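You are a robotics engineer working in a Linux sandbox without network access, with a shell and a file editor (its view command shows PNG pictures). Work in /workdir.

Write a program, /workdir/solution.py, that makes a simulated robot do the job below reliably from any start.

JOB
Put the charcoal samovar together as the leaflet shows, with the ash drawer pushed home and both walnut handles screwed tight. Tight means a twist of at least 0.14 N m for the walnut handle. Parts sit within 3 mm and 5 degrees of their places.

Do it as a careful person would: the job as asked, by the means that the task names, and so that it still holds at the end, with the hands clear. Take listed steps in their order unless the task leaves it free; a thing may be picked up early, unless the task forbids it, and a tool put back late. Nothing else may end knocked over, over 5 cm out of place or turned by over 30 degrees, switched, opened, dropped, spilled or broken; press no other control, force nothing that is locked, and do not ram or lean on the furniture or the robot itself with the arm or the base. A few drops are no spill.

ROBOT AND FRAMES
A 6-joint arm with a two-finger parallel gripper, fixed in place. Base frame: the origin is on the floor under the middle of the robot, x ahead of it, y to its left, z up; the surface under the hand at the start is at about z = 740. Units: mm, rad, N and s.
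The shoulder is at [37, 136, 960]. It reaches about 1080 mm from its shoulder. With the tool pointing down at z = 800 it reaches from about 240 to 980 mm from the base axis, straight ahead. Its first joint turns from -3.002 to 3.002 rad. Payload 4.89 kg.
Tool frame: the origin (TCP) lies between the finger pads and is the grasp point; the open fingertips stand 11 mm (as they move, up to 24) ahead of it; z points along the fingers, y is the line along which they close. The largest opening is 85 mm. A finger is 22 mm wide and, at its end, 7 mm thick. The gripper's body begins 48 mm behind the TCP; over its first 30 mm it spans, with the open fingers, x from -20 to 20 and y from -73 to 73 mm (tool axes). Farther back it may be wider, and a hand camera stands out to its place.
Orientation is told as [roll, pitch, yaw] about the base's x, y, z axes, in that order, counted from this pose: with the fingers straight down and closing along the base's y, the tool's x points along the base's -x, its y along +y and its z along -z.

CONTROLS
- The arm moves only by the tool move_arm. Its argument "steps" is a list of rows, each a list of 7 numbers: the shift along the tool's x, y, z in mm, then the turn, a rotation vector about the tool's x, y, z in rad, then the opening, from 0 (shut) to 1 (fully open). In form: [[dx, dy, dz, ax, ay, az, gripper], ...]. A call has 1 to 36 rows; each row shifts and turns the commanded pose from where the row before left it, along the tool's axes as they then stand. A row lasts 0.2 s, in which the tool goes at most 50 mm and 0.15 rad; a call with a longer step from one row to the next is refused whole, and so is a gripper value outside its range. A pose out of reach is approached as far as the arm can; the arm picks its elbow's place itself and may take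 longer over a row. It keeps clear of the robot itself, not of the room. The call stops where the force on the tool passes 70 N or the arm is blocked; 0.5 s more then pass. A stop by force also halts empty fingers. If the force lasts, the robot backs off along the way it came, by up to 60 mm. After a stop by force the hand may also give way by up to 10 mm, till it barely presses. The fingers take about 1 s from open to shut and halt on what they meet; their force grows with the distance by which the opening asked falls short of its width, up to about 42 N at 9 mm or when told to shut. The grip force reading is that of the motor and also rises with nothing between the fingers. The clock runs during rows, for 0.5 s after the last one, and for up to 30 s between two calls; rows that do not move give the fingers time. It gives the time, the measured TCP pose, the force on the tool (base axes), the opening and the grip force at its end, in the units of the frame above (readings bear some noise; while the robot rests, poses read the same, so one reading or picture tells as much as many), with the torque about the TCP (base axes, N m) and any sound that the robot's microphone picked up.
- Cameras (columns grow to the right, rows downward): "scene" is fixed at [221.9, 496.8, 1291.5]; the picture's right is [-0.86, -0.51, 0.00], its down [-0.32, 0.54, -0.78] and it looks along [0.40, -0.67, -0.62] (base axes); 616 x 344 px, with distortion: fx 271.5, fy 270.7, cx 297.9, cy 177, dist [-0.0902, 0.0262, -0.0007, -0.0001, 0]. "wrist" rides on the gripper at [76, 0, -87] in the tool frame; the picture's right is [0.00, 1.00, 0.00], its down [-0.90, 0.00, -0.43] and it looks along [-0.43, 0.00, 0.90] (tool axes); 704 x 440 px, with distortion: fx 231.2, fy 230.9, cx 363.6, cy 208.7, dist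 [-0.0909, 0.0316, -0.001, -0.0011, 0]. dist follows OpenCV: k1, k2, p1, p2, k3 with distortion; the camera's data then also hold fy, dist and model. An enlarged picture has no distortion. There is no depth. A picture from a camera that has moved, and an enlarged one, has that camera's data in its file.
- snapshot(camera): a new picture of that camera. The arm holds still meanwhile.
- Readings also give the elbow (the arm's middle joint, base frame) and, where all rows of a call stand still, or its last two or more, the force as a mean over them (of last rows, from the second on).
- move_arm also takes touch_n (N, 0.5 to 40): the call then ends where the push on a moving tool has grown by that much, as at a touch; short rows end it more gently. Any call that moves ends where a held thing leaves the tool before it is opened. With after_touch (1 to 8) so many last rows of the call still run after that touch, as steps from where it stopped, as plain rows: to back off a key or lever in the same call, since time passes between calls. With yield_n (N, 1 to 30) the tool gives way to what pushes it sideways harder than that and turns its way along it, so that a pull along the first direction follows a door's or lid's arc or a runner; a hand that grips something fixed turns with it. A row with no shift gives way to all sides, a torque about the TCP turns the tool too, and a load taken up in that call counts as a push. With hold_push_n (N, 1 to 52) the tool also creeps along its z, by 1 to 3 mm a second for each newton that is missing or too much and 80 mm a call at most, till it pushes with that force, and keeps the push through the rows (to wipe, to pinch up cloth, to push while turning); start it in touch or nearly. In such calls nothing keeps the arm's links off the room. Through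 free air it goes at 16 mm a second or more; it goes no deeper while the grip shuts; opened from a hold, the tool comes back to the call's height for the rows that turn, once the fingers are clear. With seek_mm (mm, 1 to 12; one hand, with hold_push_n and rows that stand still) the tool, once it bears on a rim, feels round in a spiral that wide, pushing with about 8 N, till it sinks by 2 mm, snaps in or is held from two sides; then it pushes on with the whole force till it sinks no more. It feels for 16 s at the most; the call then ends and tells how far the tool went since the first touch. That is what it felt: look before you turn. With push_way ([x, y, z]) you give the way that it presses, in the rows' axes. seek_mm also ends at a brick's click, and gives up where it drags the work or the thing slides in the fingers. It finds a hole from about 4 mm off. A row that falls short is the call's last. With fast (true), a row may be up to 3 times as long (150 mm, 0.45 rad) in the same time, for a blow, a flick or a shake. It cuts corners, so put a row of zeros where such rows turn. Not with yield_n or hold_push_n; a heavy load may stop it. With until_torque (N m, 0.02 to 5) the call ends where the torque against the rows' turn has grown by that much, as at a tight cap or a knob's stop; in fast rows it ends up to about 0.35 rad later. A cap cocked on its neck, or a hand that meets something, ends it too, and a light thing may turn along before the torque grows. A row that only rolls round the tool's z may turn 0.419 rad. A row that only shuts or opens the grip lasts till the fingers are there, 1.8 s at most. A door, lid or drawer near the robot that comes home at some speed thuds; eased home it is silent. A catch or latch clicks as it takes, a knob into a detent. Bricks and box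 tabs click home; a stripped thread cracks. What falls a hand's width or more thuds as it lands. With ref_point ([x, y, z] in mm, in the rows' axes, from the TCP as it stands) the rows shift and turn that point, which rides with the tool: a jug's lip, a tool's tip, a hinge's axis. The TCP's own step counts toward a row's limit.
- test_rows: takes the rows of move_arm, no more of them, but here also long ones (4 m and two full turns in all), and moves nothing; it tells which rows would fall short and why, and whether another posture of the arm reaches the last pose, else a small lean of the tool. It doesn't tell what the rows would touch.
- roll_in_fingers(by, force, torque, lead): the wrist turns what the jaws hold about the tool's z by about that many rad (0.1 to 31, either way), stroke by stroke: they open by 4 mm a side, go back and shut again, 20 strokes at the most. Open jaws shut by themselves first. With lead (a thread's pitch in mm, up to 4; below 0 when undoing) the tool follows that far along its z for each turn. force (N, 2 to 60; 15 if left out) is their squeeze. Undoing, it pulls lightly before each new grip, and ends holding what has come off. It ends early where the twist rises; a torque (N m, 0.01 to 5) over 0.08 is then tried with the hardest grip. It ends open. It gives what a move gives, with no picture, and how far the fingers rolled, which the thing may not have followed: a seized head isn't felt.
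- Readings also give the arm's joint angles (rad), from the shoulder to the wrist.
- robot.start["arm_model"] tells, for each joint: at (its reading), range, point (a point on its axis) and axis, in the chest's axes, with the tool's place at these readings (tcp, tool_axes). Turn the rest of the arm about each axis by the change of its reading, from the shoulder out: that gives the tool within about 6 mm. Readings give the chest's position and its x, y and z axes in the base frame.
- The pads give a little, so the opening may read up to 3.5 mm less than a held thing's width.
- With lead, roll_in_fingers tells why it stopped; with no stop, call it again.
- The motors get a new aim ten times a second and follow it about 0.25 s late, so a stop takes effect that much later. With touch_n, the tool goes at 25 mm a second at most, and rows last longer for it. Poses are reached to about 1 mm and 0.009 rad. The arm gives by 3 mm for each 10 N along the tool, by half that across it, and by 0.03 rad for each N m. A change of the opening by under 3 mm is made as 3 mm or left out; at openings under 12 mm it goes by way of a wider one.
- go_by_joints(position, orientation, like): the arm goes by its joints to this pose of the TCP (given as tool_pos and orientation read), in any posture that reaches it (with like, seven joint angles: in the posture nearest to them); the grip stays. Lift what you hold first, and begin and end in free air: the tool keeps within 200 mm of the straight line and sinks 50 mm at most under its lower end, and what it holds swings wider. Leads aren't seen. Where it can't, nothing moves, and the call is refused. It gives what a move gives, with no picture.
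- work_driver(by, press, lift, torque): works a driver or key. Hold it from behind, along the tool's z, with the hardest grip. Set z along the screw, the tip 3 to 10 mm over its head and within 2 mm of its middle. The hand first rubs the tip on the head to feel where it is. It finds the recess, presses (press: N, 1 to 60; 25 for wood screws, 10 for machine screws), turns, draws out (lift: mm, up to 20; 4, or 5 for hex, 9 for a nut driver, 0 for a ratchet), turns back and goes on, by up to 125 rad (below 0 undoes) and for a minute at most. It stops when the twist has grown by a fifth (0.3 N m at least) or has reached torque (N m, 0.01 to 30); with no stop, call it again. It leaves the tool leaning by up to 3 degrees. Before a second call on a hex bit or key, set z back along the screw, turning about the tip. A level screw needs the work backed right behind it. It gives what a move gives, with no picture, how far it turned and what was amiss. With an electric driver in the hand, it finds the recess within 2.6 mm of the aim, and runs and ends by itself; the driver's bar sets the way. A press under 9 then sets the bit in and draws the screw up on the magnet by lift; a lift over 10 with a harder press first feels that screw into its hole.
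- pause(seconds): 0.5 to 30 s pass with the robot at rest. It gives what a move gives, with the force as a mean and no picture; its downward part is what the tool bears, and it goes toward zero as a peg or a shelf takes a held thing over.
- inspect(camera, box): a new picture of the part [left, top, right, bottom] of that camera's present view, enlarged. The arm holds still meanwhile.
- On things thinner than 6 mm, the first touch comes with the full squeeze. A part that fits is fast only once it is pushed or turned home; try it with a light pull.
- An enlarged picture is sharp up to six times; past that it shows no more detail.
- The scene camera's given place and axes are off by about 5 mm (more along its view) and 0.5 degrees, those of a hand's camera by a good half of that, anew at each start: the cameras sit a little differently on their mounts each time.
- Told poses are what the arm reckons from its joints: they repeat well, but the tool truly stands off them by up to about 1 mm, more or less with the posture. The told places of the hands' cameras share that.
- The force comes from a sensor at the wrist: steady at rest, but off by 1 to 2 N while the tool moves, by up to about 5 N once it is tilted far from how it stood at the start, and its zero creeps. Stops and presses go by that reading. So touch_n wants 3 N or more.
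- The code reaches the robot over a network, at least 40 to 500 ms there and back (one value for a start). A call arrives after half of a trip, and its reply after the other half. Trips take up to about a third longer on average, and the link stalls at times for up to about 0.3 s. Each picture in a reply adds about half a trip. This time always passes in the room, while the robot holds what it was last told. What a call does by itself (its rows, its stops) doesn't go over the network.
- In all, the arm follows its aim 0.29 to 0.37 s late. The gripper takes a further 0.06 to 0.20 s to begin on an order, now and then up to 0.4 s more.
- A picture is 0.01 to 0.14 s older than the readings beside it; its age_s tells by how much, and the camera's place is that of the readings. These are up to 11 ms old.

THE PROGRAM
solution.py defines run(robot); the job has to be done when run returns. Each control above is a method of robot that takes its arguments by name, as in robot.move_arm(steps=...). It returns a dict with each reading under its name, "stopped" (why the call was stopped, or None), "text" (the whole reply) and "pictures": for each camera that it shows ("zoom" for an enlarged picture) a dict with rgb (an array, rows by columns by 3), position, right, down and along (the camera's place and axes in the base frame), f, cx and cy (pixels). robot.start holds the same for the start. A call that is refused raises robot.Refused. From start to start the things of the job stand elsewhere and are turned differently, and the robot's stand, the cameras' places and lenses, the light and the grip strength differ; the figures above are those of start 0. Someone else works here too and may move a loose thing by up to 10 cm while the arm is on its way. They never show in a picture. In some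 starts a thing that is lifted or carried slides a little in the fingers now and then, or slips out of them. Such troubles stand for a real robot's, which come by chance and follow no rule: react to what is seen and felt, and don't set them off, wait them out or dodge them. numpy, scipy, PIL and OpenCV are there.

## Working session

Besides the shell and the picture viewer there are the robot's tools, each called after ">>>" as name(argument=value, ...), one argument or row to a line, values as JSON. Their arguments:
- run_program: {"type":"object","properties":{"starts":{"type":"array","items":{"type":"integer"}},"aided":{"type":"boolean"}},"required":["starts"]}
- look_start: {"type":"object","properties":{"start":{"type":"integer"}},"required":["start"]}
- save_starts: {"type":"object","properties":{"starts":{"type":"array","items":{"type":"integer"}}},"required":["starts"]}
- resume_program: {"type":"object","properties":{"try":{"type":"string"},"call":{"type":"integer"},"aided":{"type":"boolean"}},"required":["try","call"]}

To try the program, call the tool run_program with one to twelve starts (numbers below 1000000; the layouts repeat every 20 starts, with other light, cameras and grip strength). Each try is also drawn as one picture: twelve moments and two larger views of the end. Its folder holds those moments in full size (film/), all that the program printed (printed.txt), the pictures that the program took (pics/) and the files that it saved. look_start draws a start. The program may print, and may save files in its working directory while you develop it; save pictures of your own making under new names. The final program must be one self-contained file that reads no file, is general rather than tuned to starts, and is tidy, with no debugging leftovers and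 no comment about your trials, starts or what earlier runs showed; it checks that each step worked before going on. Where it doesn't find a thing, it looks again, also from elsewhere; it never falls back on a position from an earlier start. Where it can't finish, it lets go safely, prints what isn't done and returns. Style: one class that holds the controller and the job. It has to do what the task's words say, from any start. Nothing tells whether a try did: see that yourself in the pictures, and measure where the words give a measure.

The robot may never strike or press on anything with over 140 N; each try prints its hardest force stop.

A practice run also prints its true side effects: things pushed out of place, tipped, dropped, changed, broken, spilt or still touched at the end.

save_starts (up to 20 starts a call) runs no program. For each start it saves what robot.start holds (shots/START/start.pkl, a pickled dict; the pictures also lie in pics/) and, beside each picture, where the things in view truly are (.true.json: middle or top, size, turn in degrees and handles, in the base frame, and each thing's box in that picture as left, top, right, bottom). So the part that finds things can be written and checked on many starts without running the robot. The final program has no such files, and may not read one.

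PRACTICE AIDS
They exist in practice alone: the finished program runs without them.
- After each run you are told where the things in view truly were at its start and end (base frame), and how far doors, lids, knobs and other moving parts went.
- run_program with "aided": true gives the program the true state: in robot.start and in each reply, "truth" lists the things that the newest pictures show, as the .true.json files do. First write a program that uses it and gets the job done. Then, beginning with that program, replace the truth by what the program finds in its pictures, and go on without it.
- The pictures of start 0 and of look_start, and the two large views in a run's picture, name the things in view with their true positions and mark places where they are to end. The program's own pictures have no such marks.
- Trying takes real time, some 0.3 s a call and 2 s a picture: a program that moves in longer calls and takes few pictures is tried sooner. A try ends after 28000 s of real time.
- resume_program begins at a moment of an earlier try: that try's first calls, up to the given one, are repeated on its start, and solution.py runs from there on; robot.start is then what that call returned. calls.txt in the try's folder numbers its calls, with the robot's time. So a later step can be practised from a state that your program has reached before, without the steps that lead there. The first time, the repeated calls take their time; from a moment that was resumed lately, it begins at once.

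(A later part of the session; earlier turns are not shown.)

```bash
cd /workdir && wc -l src/*.py tail.py && cat mk.sh && cat src/a_geo.py
```

```text
  298 src/a_geo.py
  331 src/b_vis.py
  128 src/c_job.py
  194 src/d_arm.py
  217 src/e_see.py
  392 src/f_do.py
   75 tail.py
 1635 total
#!/bin/sh
cd /workdir; if [ "$1" = final ]; then cat src/*.py > solution.py; else cat src/*.py tail.py | sed "s/^MODE='job'/MODE='${1:-job}'/" > solution.py; fi; python -c "import ast;ast.parse(open('solution.py').read())"; python -m pyflakes solution.py 2>/dev/null | head
"""Puts the charcoal samovar together in the order of its leaflet.

Every thing is known by its shape. Shapes are matched to the edges and colours in the hand
camera's pictures, which gives their places on the table and in the fingers. Grips and ways are
chosen so that the hand stays clear of all that was seen. Lengths are in mm, angles in rad, and
a pose is a 4 x 4 matrix.
"""
from functools import lru_cache
from itertools import cycle, islice, product
from types import SimpleNamespace

import cv2
import numpy as np
from numpy.linalg import inv, norm
from scipy.spatial import cKDTree
from scipy.spatial.distance import cdist
from scipy.spatial.transform import Rotation

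PI = np.pi
UP = np.array([0.0, 0.0, 1.0])
SIX_WAYS = np.r_[np.eye(3), -np.eye(3)]
TABLE_HEIGHT = 740.0


# ---------------------------------------------------------------------------------------------
# Poses
# ---------------------------------------------------------------------------------------------

def pose(xyz=(0, 0, 0), turn=(0, 0, 0)):
    """A pose from a position and a rotation vector."""
    T = np.eye(4)
    T[:3, :3] = cv2.Rodrigues(np.array(turn, float))[0]
    T[:3, 3] = xyz
    return T


def frame_of(origin, axes):
    """A pose from a position and its x, y and z axes."""
    return pose(origin, Rotation.from_matrix(np.transpose(axes)).as_rotvec())


def camera_of(picture):
    return frame_of(picture['position'], [picture[axis] for axis in ('right', 'down', 'along')])


def spin(angle):
    return pose(turn=(0, 0, angle))


def pointing(yaw, lean=0.0):
    """The tool pointing down; a lean below zero tips it over to its camera's side."""
    return spin(yaw) @ pose(turn=(0, PI + lean, 0))


def apply(T, points):
    return np.asarray(points, float) @ T[:3, :3].T + T[:3, 3]


def about(point, T):
    """The motion T, taken about a point."""
    return pose(point) @ T @ pose(-np.asarray(point, float))


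def turn_of(T):
    return Rotation.from_matrix(T[:3, :3]).as_rotvec()


def angle_between(a, b):
    return float(np.arctan2(norm(np.cross(a, b)), np.dot(a, b)))


def tilt_of(T):
    return angle_between(T[:3, 2], UP)


def swing(a, b, share=1.0):
    """The shortest turn from direction a to direction b, or a share of it."""
    axis = np.cross(a, b)
    if norm(axis) < 1e-9:
        axis = np.cross(a, (0.6, 0.8, 0.0))
    return pose(turn=axis / norm(axis) * angle_between(a, b) * share)


def wrap(angle):
    return (angle + PI) % (2 * PI) - PI


# ---------------------------------------------------------------------------------------------
# Shapes: a solid is a stack of rings of points, a shape is a list of (material, solid)
# ---------------------------------------------------------------------------------------------

def lathe(profile, at=(0, 0, 0), sides=40, phase=0.0):
    """A turned solid from (radius, height) pairs, up the outside and down the inside."""
    a = (np.arange(sides) + phase) * 2 * PI / sides
    return np.array([np.c_[r * np.cos(a), r * np.sin(a), np.full(sides, z)]
                     for r, z in profile]) + at


def prism(corners, low, high):
    corners = np.array(corners, float)
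    middle = np.tile(corners.mean(0), (len(corners), 1))
    return np.array([np.c_[ring, np.full(len(ring), z)] for ring, z in
                     ((middle, low), (corners, low), (corners, high), (middle, high))])


def box(x0, x1, y0, y1, z0, z1):
    return prism([(x0, y0), (x1, y0), (x1, y1), (x0, y1)], z0, z1)


def slab(x0, x1, y0, y1, radius, profile):
    """A solid on a rounded rectangle, from (inset, height) pairs; both ends are closed."""
    middle = np.array([x0 + x1, y0 + y1]) / 2
    half = np.array([x1 - x0, y1 - y0]) / 2
    a = (np.arange(4)[:, None] + np.arange(4) / 3).ravel() * PI / 2
    corner = np.repeat([(1, 1), (-1, 1), (-1, -1), (1, -1)], 4, axis=0)
    rings = []
    for inset, z in profile:
        r = max(radius - inset, 0.05)
        ring = middle + corner * (half - inset - r) + r * np.c_[np.cos(a), np.sin(a)]
        rings.append(np.c_[ring, np.full(16, z)])
    ends = [np.tile([*middle, profile[k][1]], (16, 1)) for k in (0, -1)]
    return np.array([ends[0], *rings, ends[1]])


def rounded(x0, x1, y0, y1, z0, z1, radius):
    a = np.arange(4) * PI / 6
    rise = list(zip(radius * (1 - np.sin(a)), radius * (1 - np.cos(a))))
    return slab(x0, x1, y0, y1, radius + 0.1, [(inset, z0 + h) for inset, h in rise]
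                + [(inset, z1 - h) for inset, h in rise[::-1]])


def tube(path, radii, heading=0.0):
    """A bent rod along (distance, height) pairs, in the upright plane at that heading."""
    path = np.array([(x, 0, z) for x, z in path], float)
    legs = np.diff(path, axis=0)
    legs /= norm(legs, axis=1)[:, None]
    ways = np.r_[legs[:1], legs[:-1] + legs[1:], legs[-1:]]
    a = np.arange(12) * PI / 6
    rings = [c + r * (np.outer(np.cos(a), np.cross((0, 1, 0), way / norm(way)))
                      + np.outer(np.sin(a), (0, 1, 0)))
             for c, way, r in zip(path, ways, np.broadcast_to(radii, len(path)))]
    return apply(spin(heading), [np.tile(path[0], (12, 1)), *rings, np.tile(path[-1], (12, 1))])


def handle_arm(side):
    return [('brass', lathe([(0, 109), (12, 109), (12, 118), (3, 118), (3, 127.7), (2, 129),
                             (0, 129)], (0, side * 108, 0), 24)),
            ('brass', rounded(-8, 8, *sorted((side * 64.5, side * 101)), 110, 117, 1.2)),
            ('brass', tube([(65, 87), (88, 91), (102, 109)], 3, side * PI / 2))]


SHAPES = {
    'samovar': [
        ('brass', rounded(-154.6, 69.6, -69.3, 69.3, 3.2, 12, 2.5)),
        ('brass', lathe([(41.1, 12), (41.1, 54)], sides=8, phase=0.5)),
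        ('copper', lathe([(0, 50), (38, 50), (47.5, 51.5), (58, 56), (63.6, 65), (66, 71.5),
                          (66, 138.5), (68.8, 146), (68.9, 149.6)], sides=56)),
        ('steel', lathe([(68.9, 148), (68.9, 150), (63.6, 150), (63.6, 64), (0, 64)], sides=56)),
        ('brass', lathe([(25, 64), (25, 90), (21.5, 90), (18.6, 87), (18.6, 64)])),
        ('brass', lathe([(24, 11), (24, 16), (22, 16), (21, 14.8), (21, 11)], (-126, 0, 0))),
        ('brass', lathe([(0, 70), (9, 70), (11, 82), (11, 97.2), (7, 97.2), (5.4, 95.4),
                         (5.4, 75), (0, 75)], (-96, 0, 0), 24)),
        ('brass', tube([(64.5, 81.5), (88, 81.5)], 6.5, PI)),
        ('brass', tube([(104, 81), (114, 80), (120, 77.5), (122.2, 72), (122.2, 62)], 3.7, PI)),
        ('iron', apply(spin(PI / 4), box(-38.2, -10, -14.6, 14.6, 12.05, 33))),
        *handle_arm(1), *handle_arm(-1)],
    'tray': [
        ('slate', slab(-125.5, 125.5, -130.5, 130.5, 14,
                       [(1, 0), (0, 2), (0, 7), (1.2, 11.5), (4, 14), (6.5, 12), (8, 4)]))],
    'key holder': [('slate', lathe([(0, 0), (11, 0), (8.7, 20), (0, 20)], sides=20))],
    'ash drawer': [
        ('iron', slab(3, 61, -13.2, 13.2, 2, [(0, 0), (0, 19), (2.2, 19), (2.2, 2)])),
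        ('brass', box(0, 3, -16.4, 16.4, 0, 23.6)),
        ('brass', box(-38, 0, -2.5, 2.5, 7.4, 12.6)),
        ('walnut', rounded(-62, -36.5, -8, 8, 1.5, 18.5, 3.5))],
    'drip bowl': [
        ('brass', lathe([(0, 0), (20, 0), (20, 6.3), (28, 14.2), (28, 27.7), (25.9, 27.7),
                         (25.9, 14), (18, 7), (0, 7)]))],
    'tap key': [
        ('brass', prism([(-5, 26), (5, 26), (15.9, 35), (15.9, 45.3), (7, 48.4), (0, 55.3),
                         (-7, 48.4), (-15.9, 45.3), (-15.9, 35)], -2.8, 2.8)[..., [2, 0, 1]]),
        ('brass', lathe([(0, 0), (4, 0), (5, 2), (5, 22), (9, 22), (9, 26), (0, 26)], sides=20))],
    'walnut handle': [
        ('walnut', lathe([(0, 9), (3, 9), (3, 0), (10.9, 0), (10.9, 4.7), (8.8, 9.1), (13, 16),
                          (13.5, 34.2), (11, 42.3), (0, 44)], sides=28))],
    'fire pipe': [
        ('iron', lathe([(14.3, 0), (17.9, 0), (17.9, 135), (14.3, 135), (14.3, 0)], sides=32))],
    'tank lid': [
        ('copper', lathe([(18.8, 0), (62, 0), (62, 5.8), (69, 5.8), (69, 8.7), (59.3, 8.7),
                          (58.7, 9.4), (45.3, 17.5), (26, 21.9), (26, 42), (18.8, 42),
                          (18.8, 0)], sides=56))],
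    'pierced crown': [
        ('brass', lathe([(18.9, 0), (24.5, 0), (24.5, 13.7), (30.1, 19.5), (30.1, 34), (27, 34),
                         (27, 21), (18.9, 13.8), (18.9, 0)]))],
    'teapot': [
        ('enamel', lathe([(0, 0), (24, 0), (24, 6.2), (36.5, 16.2), (40.2, 22), (41.2, 28),
                          (36.9, 43), (25.8, 54), (25.8, 68), (21.8, 68), (21.8, 53), (0, 53)])),
        ('enamel', tube([(36, 27.6), (52.7, 33), (59.8, 58.3)], (8.5, 6.4, 4), PI / 2)),
        ('iron', tube([(28, 45.5), (53, 49.9), (59, 47.5), (61.3, 42), (61, 28), (58.8, 23.5),
                       (54, 22), (36, 19.7)], 3.9, -PI / 2))],
    'teapot lid': [
        ('enamel', lathe([(0, 0), (20.4, 0), (20.4, 5.5), (26, 5.5), (26, 7.8), (16.3, 13.2),
                          (0, 16.5)])),
        ('iron', lathe([(0, 14), (6, 15), (7.5, 16.5), (7.9, 18), (7.9, 27), (7.4, 28.7),
                        (6, 29.7), (0, 30)], sides=20))],
}
ROUND = ('drip bowl', 'walnut handle', 'fire pipe', 'tank lid', 'pierced crown', 'teapot lid')

# Shades of each material, in a light that gives the table the colour TABLE_COLOUR.
TABLE_COLOUR = (190, 155, 110)
PALETTE = {
    'table': [(130, 97, 65), (170, 133, 92), (192, 159, 115), (205, 179, 140)],
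    'slate': [(32, 36, 40), (48, 52, 56), (64, 71, 78), (80, 92, 106), (97, 106, 115)],
    'brass': [(42, 29, 9), (93, 42, 5), (117, 62, 7), (114, 69, 14), (128, 87, 25),
              (131, 101, 45), (163, 121, 45), (204, 175, 93), (236, 230, 180)],
    'copper': [(111, 36, 5), (113, 40, 9), (127, 51, 16), (132, 62, 27), (148, 76, 40),
               (171, 98, 57), (211, 140, 87)],
    'enamel': [(4, 16, 68), (16, 34, 82), (13, 38, 99), (48, 81, 153), (42, 85, 170),
               (67, 93, 151), (150, 166, 205)],
    'iron': [(4, 3, 3), (12, 11, 11), (23, 19, 16), (23, 25, 28), (40, 33, 27), (54, 50, 48)],
    'steel': [(50, 41, 31), (82, 73, 61), (118, 110, 100), (169, 161, 151), (228, 222, 214)],
    'walnut': [(36, 20, 12), (61, 40, 28), (88, 58, 42), (109, 75, 58), (122, 90, 76)],
}
MATERIALS = list(PALETTE)


def mesh(shape):
    """Faces, edges and a cloud of surface points of a shape."""
    faces, edges, sides, paint = [], [], [], []
    for material, rings in shape:
        turned = np.roll(rings, -1, 1)
        count = (len(rings) - 1, rings.shape[1])
        ids = len(paint) + np.arange(np.prod(count)).reshape(count)
        faces.append(np.stack([rings[:-1], turned[:-1], turned[1:], rings[1:]], 2))
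        edges += [np.stack([rings[1:-1], turned[1:-1]], 2), np.stack([rings[:-1], rings[1:]], 2)]
        sides += [np.stack([ids[:-1], ids[1:]], 2), np.stack([np.roll(ids, 1, 1), ids], 2)]
        paint += [MATERIALS.index(material)] * ids.size
    faces = np.concatenate([f.reshape(-1, 4, 3) for f in faces])
    edges = np.concatenate([e.reshape(-1, 2, 3) for e in edges])
    sides = np.concatenate([s.reshape(-1, 2) for s in sides])
    normals = np.cross(faces[:, 2] - faces[:, 0], faces[:, 3] - faces[:, 1])
    area = norm(normals, axis=1) / 2
    normals /= 2 * area[:, None] + 1e-9
    corners = np.unique(faces.reshape(-1, 3).round(2), axis=0)
    middle = (corners.min(0) + corners.max(0)) / 2
    draw = np.random.default_rng(0)
    on = draw.choice(len(faces), int(area.sum() / 8), p=area / area.sum())
    s, t = draw.random((2, len(on), 1))
    q = faces[on]
    cloud = (1 - s) * ((1 - t) * q[:, 0] + t * q[:, 1]) + s * ((1 - t) * q[:, 3] + t * q[:, 2])
    return SimpleNamespace(
        faces=faces, normals=normals, edges=edges, sides=sides, corners=corners, middle=middle,
        crease=np.sum(normals[sides[:, 0]] * normals[sides[:, 1]], 1) < 0.79,
        radius=norm(corners - middle, axis=1).max(), cloud=cloud, cloud_normals=normals[on],
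        cloud_paint=np.array(paint)[on])


@lru_cache(maxsize=None)
def model_of(kind):
    return mesh(SHAPES[kind])


# ---------------------------------------------------------------------------------------------
# The hand's own shape, in the tool frame
# ---------------------------------------------------------------------------------------------

def tip_reach(gap):
    """How far the fingertips stand ahead of the TCP; they swing on 57 mm links."""
    return 11 + 0.93 * (np.sqrt(57.1 ** 2 - (gap / 2 - 4.9) ** 2) - 43)


@lru_cache(maxsize=None)
def hand_of(gap):
    """The hand at an opening as boxes (pose, half sizes), with their mesh."""
    def link(a, b, half_x, half_thick):
        (y0, z0), (y1, z1) = a, b
        T = pose((0, (y0 + y1) / 2, (z0 + z1) / 2), (np.arctan2(y0 - y1, z1 - z0), 0, 0))
        return T, (half_x, half_thick, np.hypot(y1 - y0, z1 - z0) / 2)

    y, tip = gap / 2, tip_reach(gap)
    swung = np.arcsin(37.6 / 57.1) - np.arcsin((y - 4.9) / 57.1)
    knuckle = (30.6 + 31.7 * np.cos(swung - 0.12), -83.5 + 31.7 * np.sin(swung - 0.12))
    finger = [link((y + 3.5, tip - 38), (y + 3.5, tip), 11, 3.5),
              link((y + 10, tip - 42), (y + 6, tip - 6), 9, 4),
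              link((y + 3, tip - 45), (y + 31, tip - 52), 13.5, 8),
              link((12.7, -77), (y + 8.5, tip - 40), 19.5, 5.5),
              link(knuckle, (y + 26, tip - 46), 13.5, 6.5),
              link((30.6, -83.5), (knuckle[0] + 5, knuckle[1]), 12, 8)]
    boxes = finger + [(spin(PI) @ T, half) for T, half in finger]
    boxes += [(pose((0, 0, -78)), (20, 30, 16)), (pose((-49, 0, -101)), (14, 18, 18))]
    boxes += [(pose((0, 0, -160), (0, 0, k * PI / 4)), (39, 17, 82)) for k in range(4)]
    seen = len(boxes)
    boxes += [(pose((80, 0, -95), (0, -0.445, 0)), (16, 16, 16)),
              (pose((54, 0, -106)), (20, 8, 12))]
    shape = [('iron', apply(T, box(-x, x, -w, w, -z, z))) for T, (x, w, z) in boxes]
    return SimpleNamespace(into_boxes=np.array([inv(T) for T, _ in boxes]),
                           halves=np.array([half for _, half in boxes], float),
                           whole=mesh(shape), in_view=mesh(shape[:seen]))
```

```bash
cd /workdir && cat src/b_vis.py
```

```text
# ---------------------------------------------------------------------------------------------
# Seeing shapes in pictures
# ---------------------------------------------------------------------------------------------

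# How far a pose may stray in a fit: three shifts and three turns.
STANDING = (6, 6, 0.2, 0.001, 0.001, 0.1)
LYING = (6, 6, 2, 0.1, 0.1, 0.1)


def colour_gains(rgb):
    """Factors that undo the light's cast and strength, judged by the table's wood."""
    shades = np.log(rgb.reshape(-1, 3) + 4.0)
    red, yellow = (shades[:, :2] - shades[:, 1:]).T
    wood = shades[(red > 0.06) & (red < 0.4) & (yellow > 0.2) & (yellow < 0.7)]
    return TABLE_COLOUR / np.exp(np.median(wood, 0)) if len(wood) > 1000 else np.ones(3)


def make_view(picture, camera, gains, screens):
    """A picture with its camera's pose and with the things that may hide others in it."""
    image = cv2.GaussianBlur(np.float32(picture['rgb'] * gains), (0, 0), 0.8)
    return SimpleNamespace(image=image, camera=camera, focal=picture['f'], screens=screens,
                           centre=np.array([picture['cx'], picture['cy']]),
                           size=np.array(image.shape[1::-1]),
                           edges=edge_maps(image), colours=material_maps(image))


def material_maps(image):
    """For each material, how much likelier it is at each pixel than bare table or tray."""
    def shade(rgb):
        return np.log(np.reshape(rgb, (-1, 3)) + 10.0) @ [[12.5, 0, 1.1], [-12.5, 9, 1.1],
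                                                          [0, -9, 1.1]]

    shades = shade(image)
    odds = np.array([np.exp(np.float32(cdist(shade(colours), shades, 'sqeuclidean')) / -2).mean(0)
                     for colours in PALETTE.values()]).reshape(-1, *image.shape[:2])
    # Table and tray are likely only where much of them is near.
    odds[:2] *= [0.03 + 1.5 * cv2.blur(share, (101, 101))
                 for share in odds[:2] / (odds.sum(0) + 1e-4)]
    shares = odds / (odds.sum(0) + 1e-4)
    maps = shares - shares[0] - shares[1]
    maps[1] += shares[1]
    return maps


def edge_maps(image):
    """How clear an edge runs through each pixel, for eight directions."""
    gx, gy = (cv2.Sobel(image, cv2.CV_32F, *d) / 4 for d in ((1, 0), (0, 1)))
    xx, xy, yy = (np.sum(a * b, 2) for a, b in ((gx, gx), (gx, gy), (gy, gy)))
    total = xx + yy + 1e-3
    strength = total / (total + 14 ** 2)
    maps = []
    for a in np.arange(8) * PI / 8:
        c, s = float(np.cos(a)), float(np.sin(a))
        maps.append(strength * ((c * c * xx + 2 * c * s * xy + s * s * yy) / total) ** 4)
    return np.array(maps)


def pixels(view, points):
    """Pixels of points that are given in the camera's axes."""
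    return points[..., :2] / np.maximum(points[..., 2:], 1) * view.focal + view.centre


def on_level(view, pixel, height):
    """Where a pixel's ray meets a level plane."""
    ray = view.camera[:3, :3] @ np.r_[(pixel - view.centre) / view.focal, 1]
    return view.camera[:3, 3] + ray * (height - view.camera[2, 3]) / ray[2]


def scale_at(view, point):
    """Pixels for a mm at that point."""
    return view.focal / max(apply(inv(view.camera), point)[2], 1)


def in_frame(view, uv):
    return (uv > 4).all(-1) & (uv < view.size - 5).all(-1)


def facing(model, T):
    """Which faces the camera sees from the front; T leads from the model to the camera."""
    return np.sum(model.normals * (inv(T)[:3, 3] - model.faces[:, 0]), 1) > 0


def triangles(model, T):
    faces = model.faces[facing(model, T)]
    return apply(T, np.concatenate([faces[:, [0, 1, 2]], faces[:, [0, 2, 3]]]))


def screen_triangles(view, but=None):
    """The triangles of all that may stand before a thing, in the camera's axes."""
    return np.concatenate([triangles(thing.model, inv(view.camera) @ thing.pose)
                           for thing in view.screens if thing is not but])


def hidden(points, tris):
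    """Which points lie behind a triangle, all in the camera's axes."""
    if not len(points):
        return np.zeros(0, bool)
    flat = tris[..., :2] / np.maximum(tris[..., 2:], 1)
    rays = points[:, :2] / points[:, 2:]
    tris = tris[(flat.max(1) > rays.min(0)).all(1) & (flat.min(1) < rays.max(0)).all(1)
                & (tris[..., 2].min(1) < points[:, 2].max())]
    shares = inv(tris[np.abs(np.linalg.det(tris)) > 1e-2]).astype(np.float32)
    nearer = (points * (1 - 1 / norm(points, axis=1))[:, None]).astype(np.float32)
    a, b, c = (nearer @ shares[:, :, k].T for k in range(3))
    return ((np.minimum(np.minimum(a, b), c) > 0) & (a + b + c > 1)).any(1)


def outline(view, model, T, screens, count=400):
    """Points on the edges that the picture should show; T leads from the model to the camera.

    Gives the points in the model's axes, their pixels, the edges' normals in the picture, and
    how many pixels of edge each point stands for."""
    front = facing(model, T)[model.sides]
    edges = model.edges[(front[:, 0] != front[:, 1]) | (model.crease & front.any(1))]
    ends = apply(T, edges)
    uv = pixels(view, ends)
    keep = (ends[..., 2] > 20).all(1) & (uv.max(1) > 0).all(1) & (uv.min(1) < view.size).all(1)
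    edges, way = edges[keep], uv[keep, 1] - uv[keep, 0]
    length = norm(way, axis=1)
    run = np.cumsum(length)
    spacing = max(length.sum() / count, 1.5)
    along = np.arange(spacing / 2, length.sum(), spacing)
    k = np.searchsorted(run, along).clip(0, len(run) - 1)
    points = edges[k, 1] + (edges[k, 0] - edges[k, 1]) * ((run[k] - along) / length[k])[:, None]
    seen = apply(T, points)
    keep = in_frame(view, pixels(view, seen))
    keep[keep] = ~hidden(seen[keep], np.concatenate([triangles(model, T), screens]))
    k = k[keep]
    normals = np.c_[-way[k, 1], way[k, 0]] / length[k, None]
    return points[keep], pixels(view, seen[keep]), normals, spacing


def surface(view, model, T, screens, count=500):
    """Evenly spread pixels that should show the model, their materials, and the area (mm2)."""
    stride = max(len(model.cloud) // count, 1)
    points = apply(T, model.cloud[::stride])
    face_on = -np.sum(model.cloud_normals[::stride] @ T[:3, :3].T * points, 1)
    keep = face_on > norm(points, axis=1) * (np.arange(len(points)) * 0.618 % 1)
    keep &= in_frame(view, pixels(view, points)) & (points[:, 2] > 20)
    keep[keep] = ~hidden(points[keep], np.concatenate([triangles(model, T), screens]))
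    return pixels(view, points[keep]), model.cloud_paint[::stride][keep], 8 * stride * keep.sum()


def direction_of(normals):
    return np.round(np.arctan2(normals[:, 1], normals[:, 0]) / (PI / 8)).astype(int) % 8


def shifted_mean(maps, layers, uv, reach):
    """The mean of the maps over the given pixels, for each shift of them up to reach."""
    total = np.zeros((2 * reach + 1, 2 * reach + 1), np.float32)
    height, width = maps.shape[1:]
    for layer, (u, v) in zip(layers, np.round(uv).astype(int) - reach):
        patch = maps[layer, max(v, 0):v + len(total), max(u, 0):u + len(total)]
        top, left = max(-v, 0), max(-u, 0)
        total[top:top + patch.shape[0], left:left + patch.shape[1]] += patch
    return total / max(len(uv), 1)


def nearest_edges(view, uv, normals, reach):
    """How far along its normal each point finds an edge, and how clear that edge is."""
    steps = np.arange(-np.ceil(reach) - 2, np.ceil(reach) + 2.1, 0.5)
    line = uv[:, None] + steps[:, None] * normals[:, None]
    profile = 0
    for side in (-1.5, 0, 1.5):
        grid = (line + side * normals[:, None, ::-1] * (1, -1)).astype(np.float32)
        profile = profile + cv2.remap(view.image, grid[..., 0], grid[..., 1], cv2.INTER_LINEAR,
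                                      borderMode=cv2.BORDER_REPLICATE) / 3
    slope, steps = norm(profile[:, 4:] - profile[:, :-4], axis=2), steps[2:-2]
    before, here, after = slope[:, :-2], slope[:, 1:-1], slope[:, 2:]
    merit = ((here >= before) & (here > after)) * here / (here + 25)
    merit *= np.exp(-(steps[1:-1] / reach) ** 2)
    best = np.arange(len(uv)), merit.argmax(1)
    a, b, c = before[best], here[best], after[best]
    offset = steps[best[1] + 1] + 0.25 * np.clip((a - c) / np.minimum(a - 2 * b + c, -1e-6), -2, 2)
    return offset, (merit[best] > 0) * b * b / (b * b + 12 ** 2)


def adjust(sights, placing, spreads, reaches, count=400):
    """Fit parameters so that the models' edges lie on the pictures' edges.

    sights are (view, model, screens); placing(parameters) gives for each sight the pose of the
    model in the camera's axes. spreads tell how far each parameter may stray from zero. A round
    with a reach over 2.5 mm first slides each outline as a whole to where it fits best."""
    spreads = np.array(spreads, float)
    x = np.zeros(len(spreads))
    for reach in reaches:
        pairs = []
        for (view, model, screens), T in zip(sights, placing(x * spreads)):
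            points, uv, normals, spacing = outline(view, model, T, screens, count)
            if len(points) < 8:
                pairs.append(None)
                continue
            scale = view.focal / apply(T, points)[:, 2].mean()
            span = max(reach * scale, 1.6)
            if reach > 2.5:
                fits = shifted_mean(view.edges, direction_of(normals), uv, int(span))
                uv = uv + np.array(np.unravel_index(fits.argmax(), fits.shape))[::-1] - int(span)
                span = max(1.5 * scale, 2)
            offset, clear = nearest_edges(view, uv, normals, span)
            weight = np.sqrt(clear / (1 + (3 * offset / span) ** 2) * min(spacing / 12, 1))
            pairs.append((points, uv + offset[:, None] * normals, normals * weight[:, None]))

        def misfit(x):
            return np.concatenate([x] + [
                np.sum((pixels(sight[0], apply(T, pair[0])) - pair[1]) * pair[2], 1)
                for sight, T, pair in zip(sights, placing(x * spreads), pairs) if pair])

        now = misfit(x)
        slopes = np.array([misfit(x + 1e-3 * step) - now for step in np.eye(len(x))]).T / 1e-3
        x = x - np.linalg.lstsq(slopes, now, rcond=None)[0]
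    return x * spreads


def refit(thing, views, spreads, reaches, axes=np.eye(4)):
    """A thing's pose, fitted to pictures by shifts along and turns about the given axes."""
    frame = axes.copy()
    frame[:3, 3] = apply(thing.pose, thing.model.middle)
    start = inv(frame) @ thing.pose
    cameras = [inv(view.camera) @ frame for view in views]
    x = adjust([(view, thing.model, screen_triangles(view, thing)) for view in views],
               lambda x: [T @ pose(x[:3], x[3:]) @ start for T in cameras], spreads, reaches)
    return frame @ pose(x[:3], x[3:]) @ start


def judge(view, thing, colours):
    """What share of a thing a picture should show, and how well its edges and colours agree."""
    T = inv(view.camera) @ thing.pose
    screens = screen_triangles(view, thing)
    _, uv, normals, _ = outline(view, thing.model, T, screens)
    spots, paint, area = surface(view, thing.model, T, screens)
    if len(uv) < 12 or len(spots) < 8:
        return SimpleNamespace(shown=0.0, edges=0.0, colours=0.0)
    boundless = SimpleNamespace(focal=1, centre=np.full(2, 1e3), size=np.full(2, 2e3))
    layers = direction_of(normals)
    edges = np.max([view.edges[layers, v, u] for side in (-1, 0, 1)
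                    for u, v in [np.round(uv + side * normals).astype(int).T]], 0)
    return SimpleNamespace(shown=area / surface(boundless, thing.model, T, screens[:0])[2],
                           edges=edges.mean(),
                           colours=shifted_mean(colours, paint, spots, 0).item())


def agrees(fits):
    """Whether pictures, judged one by one, bear a thing out."""
    return (len(fits) > 0 and all(fit.edges > 0.42 and fit.colours > 0.05 for fit in fits)
            and np.mean([fit.edges + 0.3 * fit.colours for fit in fits]) > 0.6)


def slide(view, colours, model, P, screens, reach):
    """Slide a model level, by up to reach, to its best match. Gives the evidence and the pose."""
    T = inv(view.camera) @ P
    middle = apply(P, model.middle)
    scale = scale_at(view, middle)
    span = min(int(reach * scale) + 1, 90)
    _, uv, normals, spacing = outline(view, model, T, screens, 160)
    spots, paint, area = surface(view, model, T, screens)
    edges = shifted_mean(view.edges, direction_of(normals), uv, span)
    evidence = (area * (shifted_mean(colours, paint, spots, span) - 0.15)
                + 8 * len(uv) * spacing / scale * (edges - 0.2))
    shift = np.array(np.unravel_index(evidence.argmax(), evidence.shape))[::-1] - span
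    there = on_level(view, pixels(view, apply(T, model.middle)) + shift, middle[2])
    return evidence.max(), pose(there - middle) @ P


def unclaimed(view):
    """The material maps, without what belongs to the things that are known already."""
    claimed = np.zeros(view.image.shape[:2], np.uint8)
    for thing in view.screens:
        tris = triangles(thing.model, inv(view.camera) @ thing.pose)
        areas = np.round(pixels(view, tris[tris[..., 2].min(1) > 5])).astype(np.int32)
        if thing.kind in ROUND and len(areas):
            areas = [cv2.convexHull(areas.reshape(-1, 2))]
        for corners in areas:
            cv2.fillConvexPoly(claimed, corners, 1)
    return np.where(cv2.dilate(claimed, np.ones((5, 5))), np.float32(0), view.colours)


def patches(colour, size, count):
    """The middles of the clearest patches in a material's map, each about size pixels wide."""
    small = cv2.resize(colour.clip(0), None, fx=0.25, fy=0.25, interpolation=cv2.INTER_AREA)
    inner, outer = (cv2.GaussianBlur(small, (0, 0), size * k / 4) for k in (0.3, 0.7))
    merit = inner - 0.8 * outer
    peaks = (merit == cv2.dilate(merit, np.ones((5, 5)))) & (merit > 0.07)
    return np.argwhere(peaks)[np.argsort(-merit[peaks])][:count, ::-1] * 4 + 1.5


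def attitudes(kind, tilts):
    """Turns that cover all the ways in which a thing may lie at the given tilts."""
    for tilt in tilts:
        on_end = tilt in (0, PI)
        headings = 1 if on_end and kind in ROUND else 36 if model_of(kind).radius > 50 else 18
        rolls = 1 if on_end or kind in ROUND else 4
        for h, r in product(range(headings), range(rolls)):
            yield spin(2 * PI * h / headings) @ pose(turn=(0, tilt, 0)) @ spin(r * PI / 2)


def candidates(view, colours, kind, tilts, floor_at):
    """Rough poses of a thing at the patches of its leading material."""
    model = model_of(kind)
    leading = MATERIALS.index(SHAPES[kind][0][0])
    cloud = model.cloud[model.cloud_paint == leading]
    size = 1.9 * min(norm(cloud.std(0)), 2 * np.median(cloud.std(0)))
    anchors = [cloud.mean(0) + UP * z for z in ((-50, 0, 50) if kind == 'fire pipe' else (0,))]
    scale = scale_at(view, on_level(view, view.size / 2, TABLE_HEIGHT))
    screens = screen_triangles(view)

    def ranked(poses, reach):
        found = []
        for P in poses:
            corners = apply(P, model.corners)
            P = pose((0, 0, floor_at(corners.mean(0)) - corners[:, 2].min())) @ P
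            found.append(slide(view, colours, model, P, screens, reach))
        return sorted(found, key=lambda pair: -pair[0])

    def placed(pixel):
        for turn in attitudes(kind, tilts):
            for anchor in apply(turn, anchors):
                height = TABLE_HEIGHT + anchor[2] - apply(turn, model.corners)[:, 2].min()
                yield pose(on_level(view, pixel, height) - anchor) @ turn

    rough = [pair for pixel in patches(colours[leading], size * scale, 4)
             for pair in ranked(placed(pixel), 0.7 * size - 5)[:4]]
    least = 0.4 * max([evidence for evidence, _ in rough] + [1])
    for P in (P for evidence, P in rough if evidence > least):
        level = tilt_of(P) < 0.01
        for step, reach in ((0.14, 0.3 * size), (0.07, 0.2 * size), (0.03, 5)):
            turns = [pose(turn=way * axis) for axis in ([UP] if level else P[:3, :3].T)
                     for way in (step, -step)]
            P = ranked([P] + [about(apply(P, model.middle), T) @ P for T in turns], reach)[0][1]
        yield P
```

```bash
cd /workdir && cat src/c_job.py src/d_arm.py
```

```text
# ---------------------------------------------------------------------------------------------
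# The leaflet, and the ways to hold each part
# ---------------------------------------------------------------------------------------------

def leaflet_step(kind, seat, way_in, leans=(-0.35, 0, 0.35), sits_on=None):
    """seat is the part's pose in the samovar's axes; way_in are its offsets from the seat on
    the way there; leans are the hand's least, best and greatest lean against the part."""
    return SimpleNamespace(kind=kind, seat=seat, way_in=np.array(way_in, float), leans=leans,
                           sits_on=sits_on, part=None)


LEAFLET = [
    ('ash drawer', spin(PI / 4) @ pose((-41.2, 0, 13)), [(-106, 0, 0), (-68, 0, 0)],
     (-0.65, -0.47, -0.3)),
    ('drip bowl', pose((-126, 0, 12)), [(-50, 0, 12), (0, 0, 10)], (-0.8, -0.63, -0.45)),
    ('tap key', pose((-96, 0, 75.5)), [(0, 0, 31)], (-0.87, -0.16, 0.35)),
    ('walnut handle', pose((0, -108, 118)), [(0, 0, 19)], (-0.01, 0, 0.01)),
    ('walnut handle', pose((0, 108, 118)), [(0, 0, 19)], (-0.01, 0, 0.01)),
    ('fire pipe', pose((0, 0, 62)), [(0, 0, 38)]),
    ('tank lid', pose((0, 0, 144)), [(0, 0, 63)], (-0.2, 0, 0.2), 'fire pipe'),
    ('pierced crown', pose((0, 0, 186)), [(0, 0, 21)], (-0.35, 0, 0.35), 'fire pipe'),
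    ('teapot', pose((0, 0, 211.3)), [(0, 0, 25)], (-0.35, 0, 0.35), 'pierced crown'),
    ('teapot lid', pose((0, 0, 273.8)), [(0, 0, 15)], (-0.35, 0, 0.35), 'teapot'),
]

# Where the pads may meet a part (they close along that pose's y), its width there, and how far
# behind the fingertips. A part is put on the samovar by the first of its sites.
SITES = {
    'ash drawer': [(pose((-49, 0, 12)), 16, 6), (pose((22, 0, 12)), 26, 6),
                   (pose((22, 0, 9.5), (PI / 2, 0, 0)), 19, 8)],
    'drip bowl': [(pose((0, 0, 20)), 56, 6)],
    'tap key': [(pose((0, 0, 40)), 32, 9)],
    'walnut handle': [(pose((0, 0, 30)), 27, 9)],
    'fire pipe': [(pose((0, 0, 122)), 36, 10), (pose((0, 0, 75)), 36, 10)],
    'tank lid': [(pose((0, 0, 34)), 52, 9)],
    'pierced crown': [(pose((0, 0, 27)), 60, 8)],
    'teapot': [(pose((0, 0, 62)), 52, 6)],
    'teapot lid': [(pose((0, 0, 24)), 16, 6)],
}

OPEN = 85                    # the widest opening
STEEPEST = 0.87              # the tool's greatest tilt when it takes a part
FLATTEST = 1.27              # and when it puts one down
BACK = pose((0, 0, -50))     # from a grip to where the hand waits before it
RESTING = ((0,), (PI / 2,))  # the tilts at which parts mostly rest, and those after a fall
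FALLEN = RESTING + ((0.45, 0.95), (2.1, 2.6), (PI,))
TALLEST = 140                # no loose part stands higher
STUD_TOUCH = 6               # how high above its seat a handle meets the thread
TIGHT = 0.2                  # N m, with a margin over what the job asks for a handle


def new_thing(kind, at=None, state='missing'):
    """state is 'missing' (its pose, if any, is only a hint), 'loose', 'held' or 'seated'."""
    return SimpleNamespace(kind=kind, model=model_of(kind), pose=at, state=state, views=[],
                           tight=False)


def middle_of(thing):
    return apply(thing.pose, thing.model.middle)


def spins_of(kind):
    """The turns about a part's own axis at which it can be gripped."""
    count = 24 if kind in ROUND or kind == 'teapot' else 2
    return wrap(np.arange(count) * 2 * PI / count)


def alike_poses(kind, P):
    """All poses in which a part looks and serves as it does at P."""
    return [P @ spin(a) for a in spins_of(kind)] if kind in ROUND or kind == 'tap key' else [P]


def nearest_alike(kind, goal, P):
    """Of the poses that are as good as goal, the one that takes the least turn from P."""
    if kind in ROUND:
        nearest = swing(P[:3, 2], goal[:3, 2]) @ P
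        nearest[:3, 3] = goal[:3, 3]
        return nearest
    return min(alike_poses(kind, goal), key=lambda Q: norm(turn_of(Q @ inv(P))))


def tidied(kind, P):
    """The same lie of a round thing, told so that its y is level and the pipe's z points up."""
    if kind == 'fire pipe' and P[2, 2] < 0:
        P = P @ about(model_of(kind).middle, pose(turn=(0, PI, 0)))
    if kind not in ROUND:
        return P
    heading = np.arctan2(P[1, 2], P[0, 2]) if tilt_of(P) > 0.01 else 0
    return pose(P[:3, 3], (0, 0, heading)) @ pose(turn=(0, tilt_of(P), 0))


def grips_for(part, sites, leans, lean_cost=1.5):
    """The grips on a part that the hand can take from above; the natural ones cost least."""
    least, best, greatest = leans
    grips = []
    for (site, width, depth), turn, lean in product(sites, spins_of(part.kind),
                                                    np.arange(-20, 20) * PI / 20):
        hold = site @ pointing(turn, lean)
        tilt = PI - tilt_of(part.pose @ hold)
        if not least <= lean <= greatest or tilt > STEEPEST:
            continue
        base = (0.3 * abs(course_of(part.pose @ hold)[3]) + lean_cost * abs(lean - best)
                + 4 * abs((part.pose @ hold)[2, 1]))
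        asides = (0, -4, 4, -7.5, 7.5) if tilt > 0.3 and greatest > 0.1 else (0,)
        for aside, deep, play in product(asides, (depth, 3.5), (22, 13)):
            grips.append(SimpleNamespace(
                tool=hold @ pose((aside, 0, deep - tip_reach(width))), point=site[:3, 3],
                width=width, opening=min(width + play, OPEN),
                cost=base + 0.1 * abs(aside) + 0.15 * (depth - deep) + 0.01 * (22 - play)))
    return grips


def course_of(T):
    """A tool pose as position, yaw and the two components of its tilt."""
    tilt = swing(-UP, T[:3, 2])
    level = inv(tilt) @ T
    return np.r_[T[:3, 3], np.arctan2(-level[0, 1], level[1, 1]), turn_of(tilt)[:2]]


def hand_clearance(gap, T, points):
    """How far the hand at T stays from the nearest of the points; below zero where they meet."""
    hand = hand_of(int(round(gap)))
    into = hand.into_boxes @ inv(T)
    outside = np.abs(points @ into[:, :3, :3].transpose(0, 2, 1) + into[:, None, :3, 3])
    outside -= hand.halves[:, None]
    return np.min(norm(outside.clip(0), axis=2) + outside.max(2).clip(max=0), initial=99)


class SamovarBuilder:
    """Drives the arm and does the job. A step that goes wrong raises RuntimeError."""

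    def __init__(self, robot):
        self.robot = robot
        self.reading = robot.start
        self.aim = self.tool                  # the commanded pose
        self.opening = OPEN                   # the commanded opening
        self.links = {key: np.array(value) for key, value in robot.start['arm_model'].items()}
        self.chest = frame_of(robot.start['chest position'], robot.start['chest axes'])
        self.lens = robot.start['pictures']['wrist']
        self.mount = inv(self.tool) @ camera_of(self.lens)
        self.mount_error = np.eye(4)
        self.gains = None
        self.table = TABLE_HEIGHT
        self.steps = [leaflet_step(*line) for line in LEAFLET]
        self.samovar = new_thing('samovar')
        self.trays = [new_thing('tray'), new_thing('tray')]
        self.holder = new_thing('key holder')
        self.parts = [new_thing(step.kind) for step in self.steps]
        self.held = None                      # the part in the fingers
        self.grip = None                      # how it was gripped
        self.in_hand = None                   # its pose in the tool's axes

    # ----- moving ----------------------------------------------------------------------------

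    @property
    def tool(self):
        turn = Rotation.from_euler('xyz', self.reading['orientation']).as_rotvec()
        return pose(self.reading['tool_pos'], turn) @ pointing(0)

    def take_reply(self, reply, aim=None):
        """Note a call's readings; aim is where its rows led if they all ran as given."""
        self.reading = reply
        self.aim = self.tool if aim is None or reply['stopped'] else aim
        if self.held:
            self.held.pose = self.tool @ self.in_hand
            if reply['finger_gap'] < self.grip.width - 6 or 'left the' in str(reply['stopped']):
                raise RuntimeError(f'the {self.held.kind} slipped')

    def move(self, goals, pace=20.0, touch=None):
        """Go straight from pose to pose, pace mm a row; a pose given twice makes a rest.

        With touch (N) the move ends where the tool meets something, and tells if it did."""
        way = [self.aim]
        for goal in goals:
            start = way[-1]
            shift, turn = goal[:3, 3] - start[:3, 3], turn_of(inv(start) @ goal)
            count = int(max(norm(shift) / pace, norm(turn) / 0.14)) + 1
            way += [pose(shift * k / count) @ start @ pose(turn=turn * k / count)
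                    for k in range(1, count + 1)]
        options = {'touch_n': touch} if touch else {}
        for first in range(0, len(way) - 1, 36):
            leg = way[first:first + 37]
            rows = [np.r_[T[:3, 3], turn_of(T), self.opening / OPEN].tolist()
                    for T in inv(leg[:-1]) @ leg[1:]]
            self.take_reply(self.robot.move_arm(steps=rows, **options), leg[-1])
            if self.reading['stopped'] and touch:
                return True
            if self.reading['stopped']:
                raise RuntimeError(f"the arm stopped: {self.reading['stopped']}")
        return False

    def feel_way(self, goals):
        """A slow move through a narrow place, which must not meet anything."""
        if self.move(goals, pace=5, touch=8):
            raise RuntimeError('something is in the way')

    def set_opening(self, gap):
        self.opening = min(gap, OPEN)
        self.move([self.aim] * 2)

    def arm_at(self, joints):
        """The tool's pose, and the points and axes of the joints, at these joint angles."""
        T, points, axes = self.chest, [], []
        for point, axis, angle in zip(self.links['point'], self.links['axis'],
                                      joints - self.links['at']):
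            points.append(apply(T, point))
            axes.append(T[:3, :3] @ axis)
            T = T @ about(point, pose(turn=axis * angle))
        tool = T @ frame_of(self.links['tcp'], self.links['tool_axes'])
        return tool, np.array(points), np.array(axes)

    def joints_for(self, T):
        """The joint angles that put the tool at T, or None where that is out of easy reach."""
        joints = self.links['at'].copy()
        here, there = self.links['tcp'], apply(inv(self.chest), T[:3, 3])
        joints[0] += np.arctan2(there[1], there[0]) - np.arctan2(here[1], here[0])
        joints[6] = wrap(joints[0] - course_of(T)[3])
        for _ in range(14):
            now, points, axes = self.arm_at(joints)
            miss = np.r_[T[:3, 3] - now[:3, 3], 300 * turn_of(T @ inv(now))]
            if norm(miss) < 2:
                low, high = np.delete(self.links['range'], 2, 0).T
                turning = np.delete(joints, 2)
                return joints if np.all((turning > low + 0.08) & (turning < high - 0.08)) else None
            slopes = np.r_[np.cross(axes, now[:3, 3] - points).T, 300 * axes.T]
            change = np.linalg.lstsq(slopes, miss, rcond=None)[0]
            joints += change / max(1, 2.5 * np.abs(change).max())
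        return None

    def wrist_points(self, joints):
        """Points round the underside of the arm's wrist."""
        tool, points, _ = self.arm_at(joints)
        chain = np.array([points[3] * 0.3 + points[4] * 0.7, points[4], points[5],
                          apply(tool, (0, 0, -240))])
        middles = np.concatenate([chain, (chain[1:] + chain[:-1]) / 2])
        ball = lathe([(0, -62), (44, -44), (62, 0)], sides=8).reshape(-1, 3)
        return (middles[:, None] + ball).reshape(-1, 3)

    def moving_points(self):
        """Points on the hand and on what it holds, in the tool's axes."""
        hand = hand_of(self.grip.width if self.held else OPEN).whole
        points = np.r_[hand.corners, hand.cloud[::16]]
        if self.held:
            return np.r_[points, apply(self.in_hand, self.held.model.cloud[::3])]
        return np.r_[points, hand_of(0).whole.corners]

    def travel(self, goal):
        """Bring the tool to a pose: up, over all that stands between, and gently down."""
        joints = self.joints_for(goal)
        if joints is None:
            raise RuntimeError('a place is out of reach')
        ends = np.array([course_of(self.aim), course_of(goal)])
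        for end, angles in zip(ends, (self.reading['joint angles'], joints)):
            end[3] += 2 * PI * round((angles[0] - angles[6] - end[3]) / (2 * PI))
        change = ends[1] - ends[0]
        pace = 26 if self.held else 44
        count = int(max(norm(change[:2]) / (0.7 * pace), norm(change[3:]) / 0.13)) + 2
        way = [pose(c[:3], (*c[4:], 0)) @ pointing(c[3]) for c in np.linspace(*ends, count)]

        # The empty hand keeps above the tallest part, wherever that may have been put.
        top_at = self.height_map(self.table + (0 if self.held else TALLEST), self.held)
        moving, heights = self.moving_points(), []
        for T in way:
            points = apply(T, moving)
            joints = self.joints_for(T)
            if joints is not None:
                points = np.r_[points, self.wrist_points(joints)]
            heights.append(T[2, 3] + max(np.max(top_at(points) + 20 - points[:, 2]), 0))
        heights = np.array(heights)
        apart = np.abs(np.arange(count) - np.arange(count)[:, None])
        heights = np.max(heights - 0.7 * pace * (apart - 1).clip(0), 1)
        heights = np.minimum(np.maximum.accumulate(heights),
                             np.maximum.accumulate(heights[::-1])[::-1])
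        way = [pose((0, 0, height - T[2, 3])) @ T for T, height in zip(way, heights)]
        self.move(way[:1] * 2 + way + way[-1:] * 4, pace)
        if norm(self.tool[:3, 3] - self.aim[:3, 3]) > 8:
            self.aim = self.tool
            raise RuntimeError('the arm fell short')
        if heights[-1] > goal[2, 3] + 0.5:
            self.feel_way([goal, goal])

    # ----- what stands on the table ------------------------------------------------------------

    def solids(self):
        """All things that have been seen; a missing one counts where it last was."""
        return [thing for thing in (self.samovar, self.holder, *self.trays, *self.parts)
                if thing.pose is not None]

    def floor_at(self, points):
        """The height of the table, tray or base plate under the points."""
        points = np.asarray(points)
        floor = np.full(points.shape[:-1], self.table)
        for thing in (*self.trays, self.samovar):
            if thing.pose is not None:
                plate = SHAPES[thing.kind][0][1]
                local = apply(inv(thing.pose), points)[..., :2]
                over = (local > plate.min((0, 1))[:2]) & (local < plate.max((0, 1))[:2])
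                floor = np.where(over.all(-1), self.table + plate[-1, 0, 2], floor)
        return floor

    def obstacles(self, but):
        """Points on all things but one, without the floors of the trays."""
        clouds = [apply(thing.pose, thing.model.cloud[thing.model.cloud[:, 2] > 5.5]
                        if thing.kind == 'tray' else thing.model.cloud)
                  for thing in self.solids() if thing is not but]
        return np.concatenate(clouds + [np.zeros((0, 3))])

    def height_over_floor(self, points):
        return np.min(points[:, 2] - self.floor_at(points))

    def height_map(self, least, but):
        """A function that tells the height of the tallest thing within 20 mm of given points."""
        def cells(points):
            return tuple(((points[:, :2] + 1500) / 5).astype(int).clip(0, 599).T)

        points = self.obstacles(but)
        tops = np.full((600, 600), least, np.float32)
        np.maximum.at(tops, cells(points), np.float32(points[:, 2]))
        tops = cv2.dilate(tops, cv2.getStructuringElement(cv2.MORPH_ELLIPSE, (9, 9)))
        return lambda points: tops[cells(points)]
```

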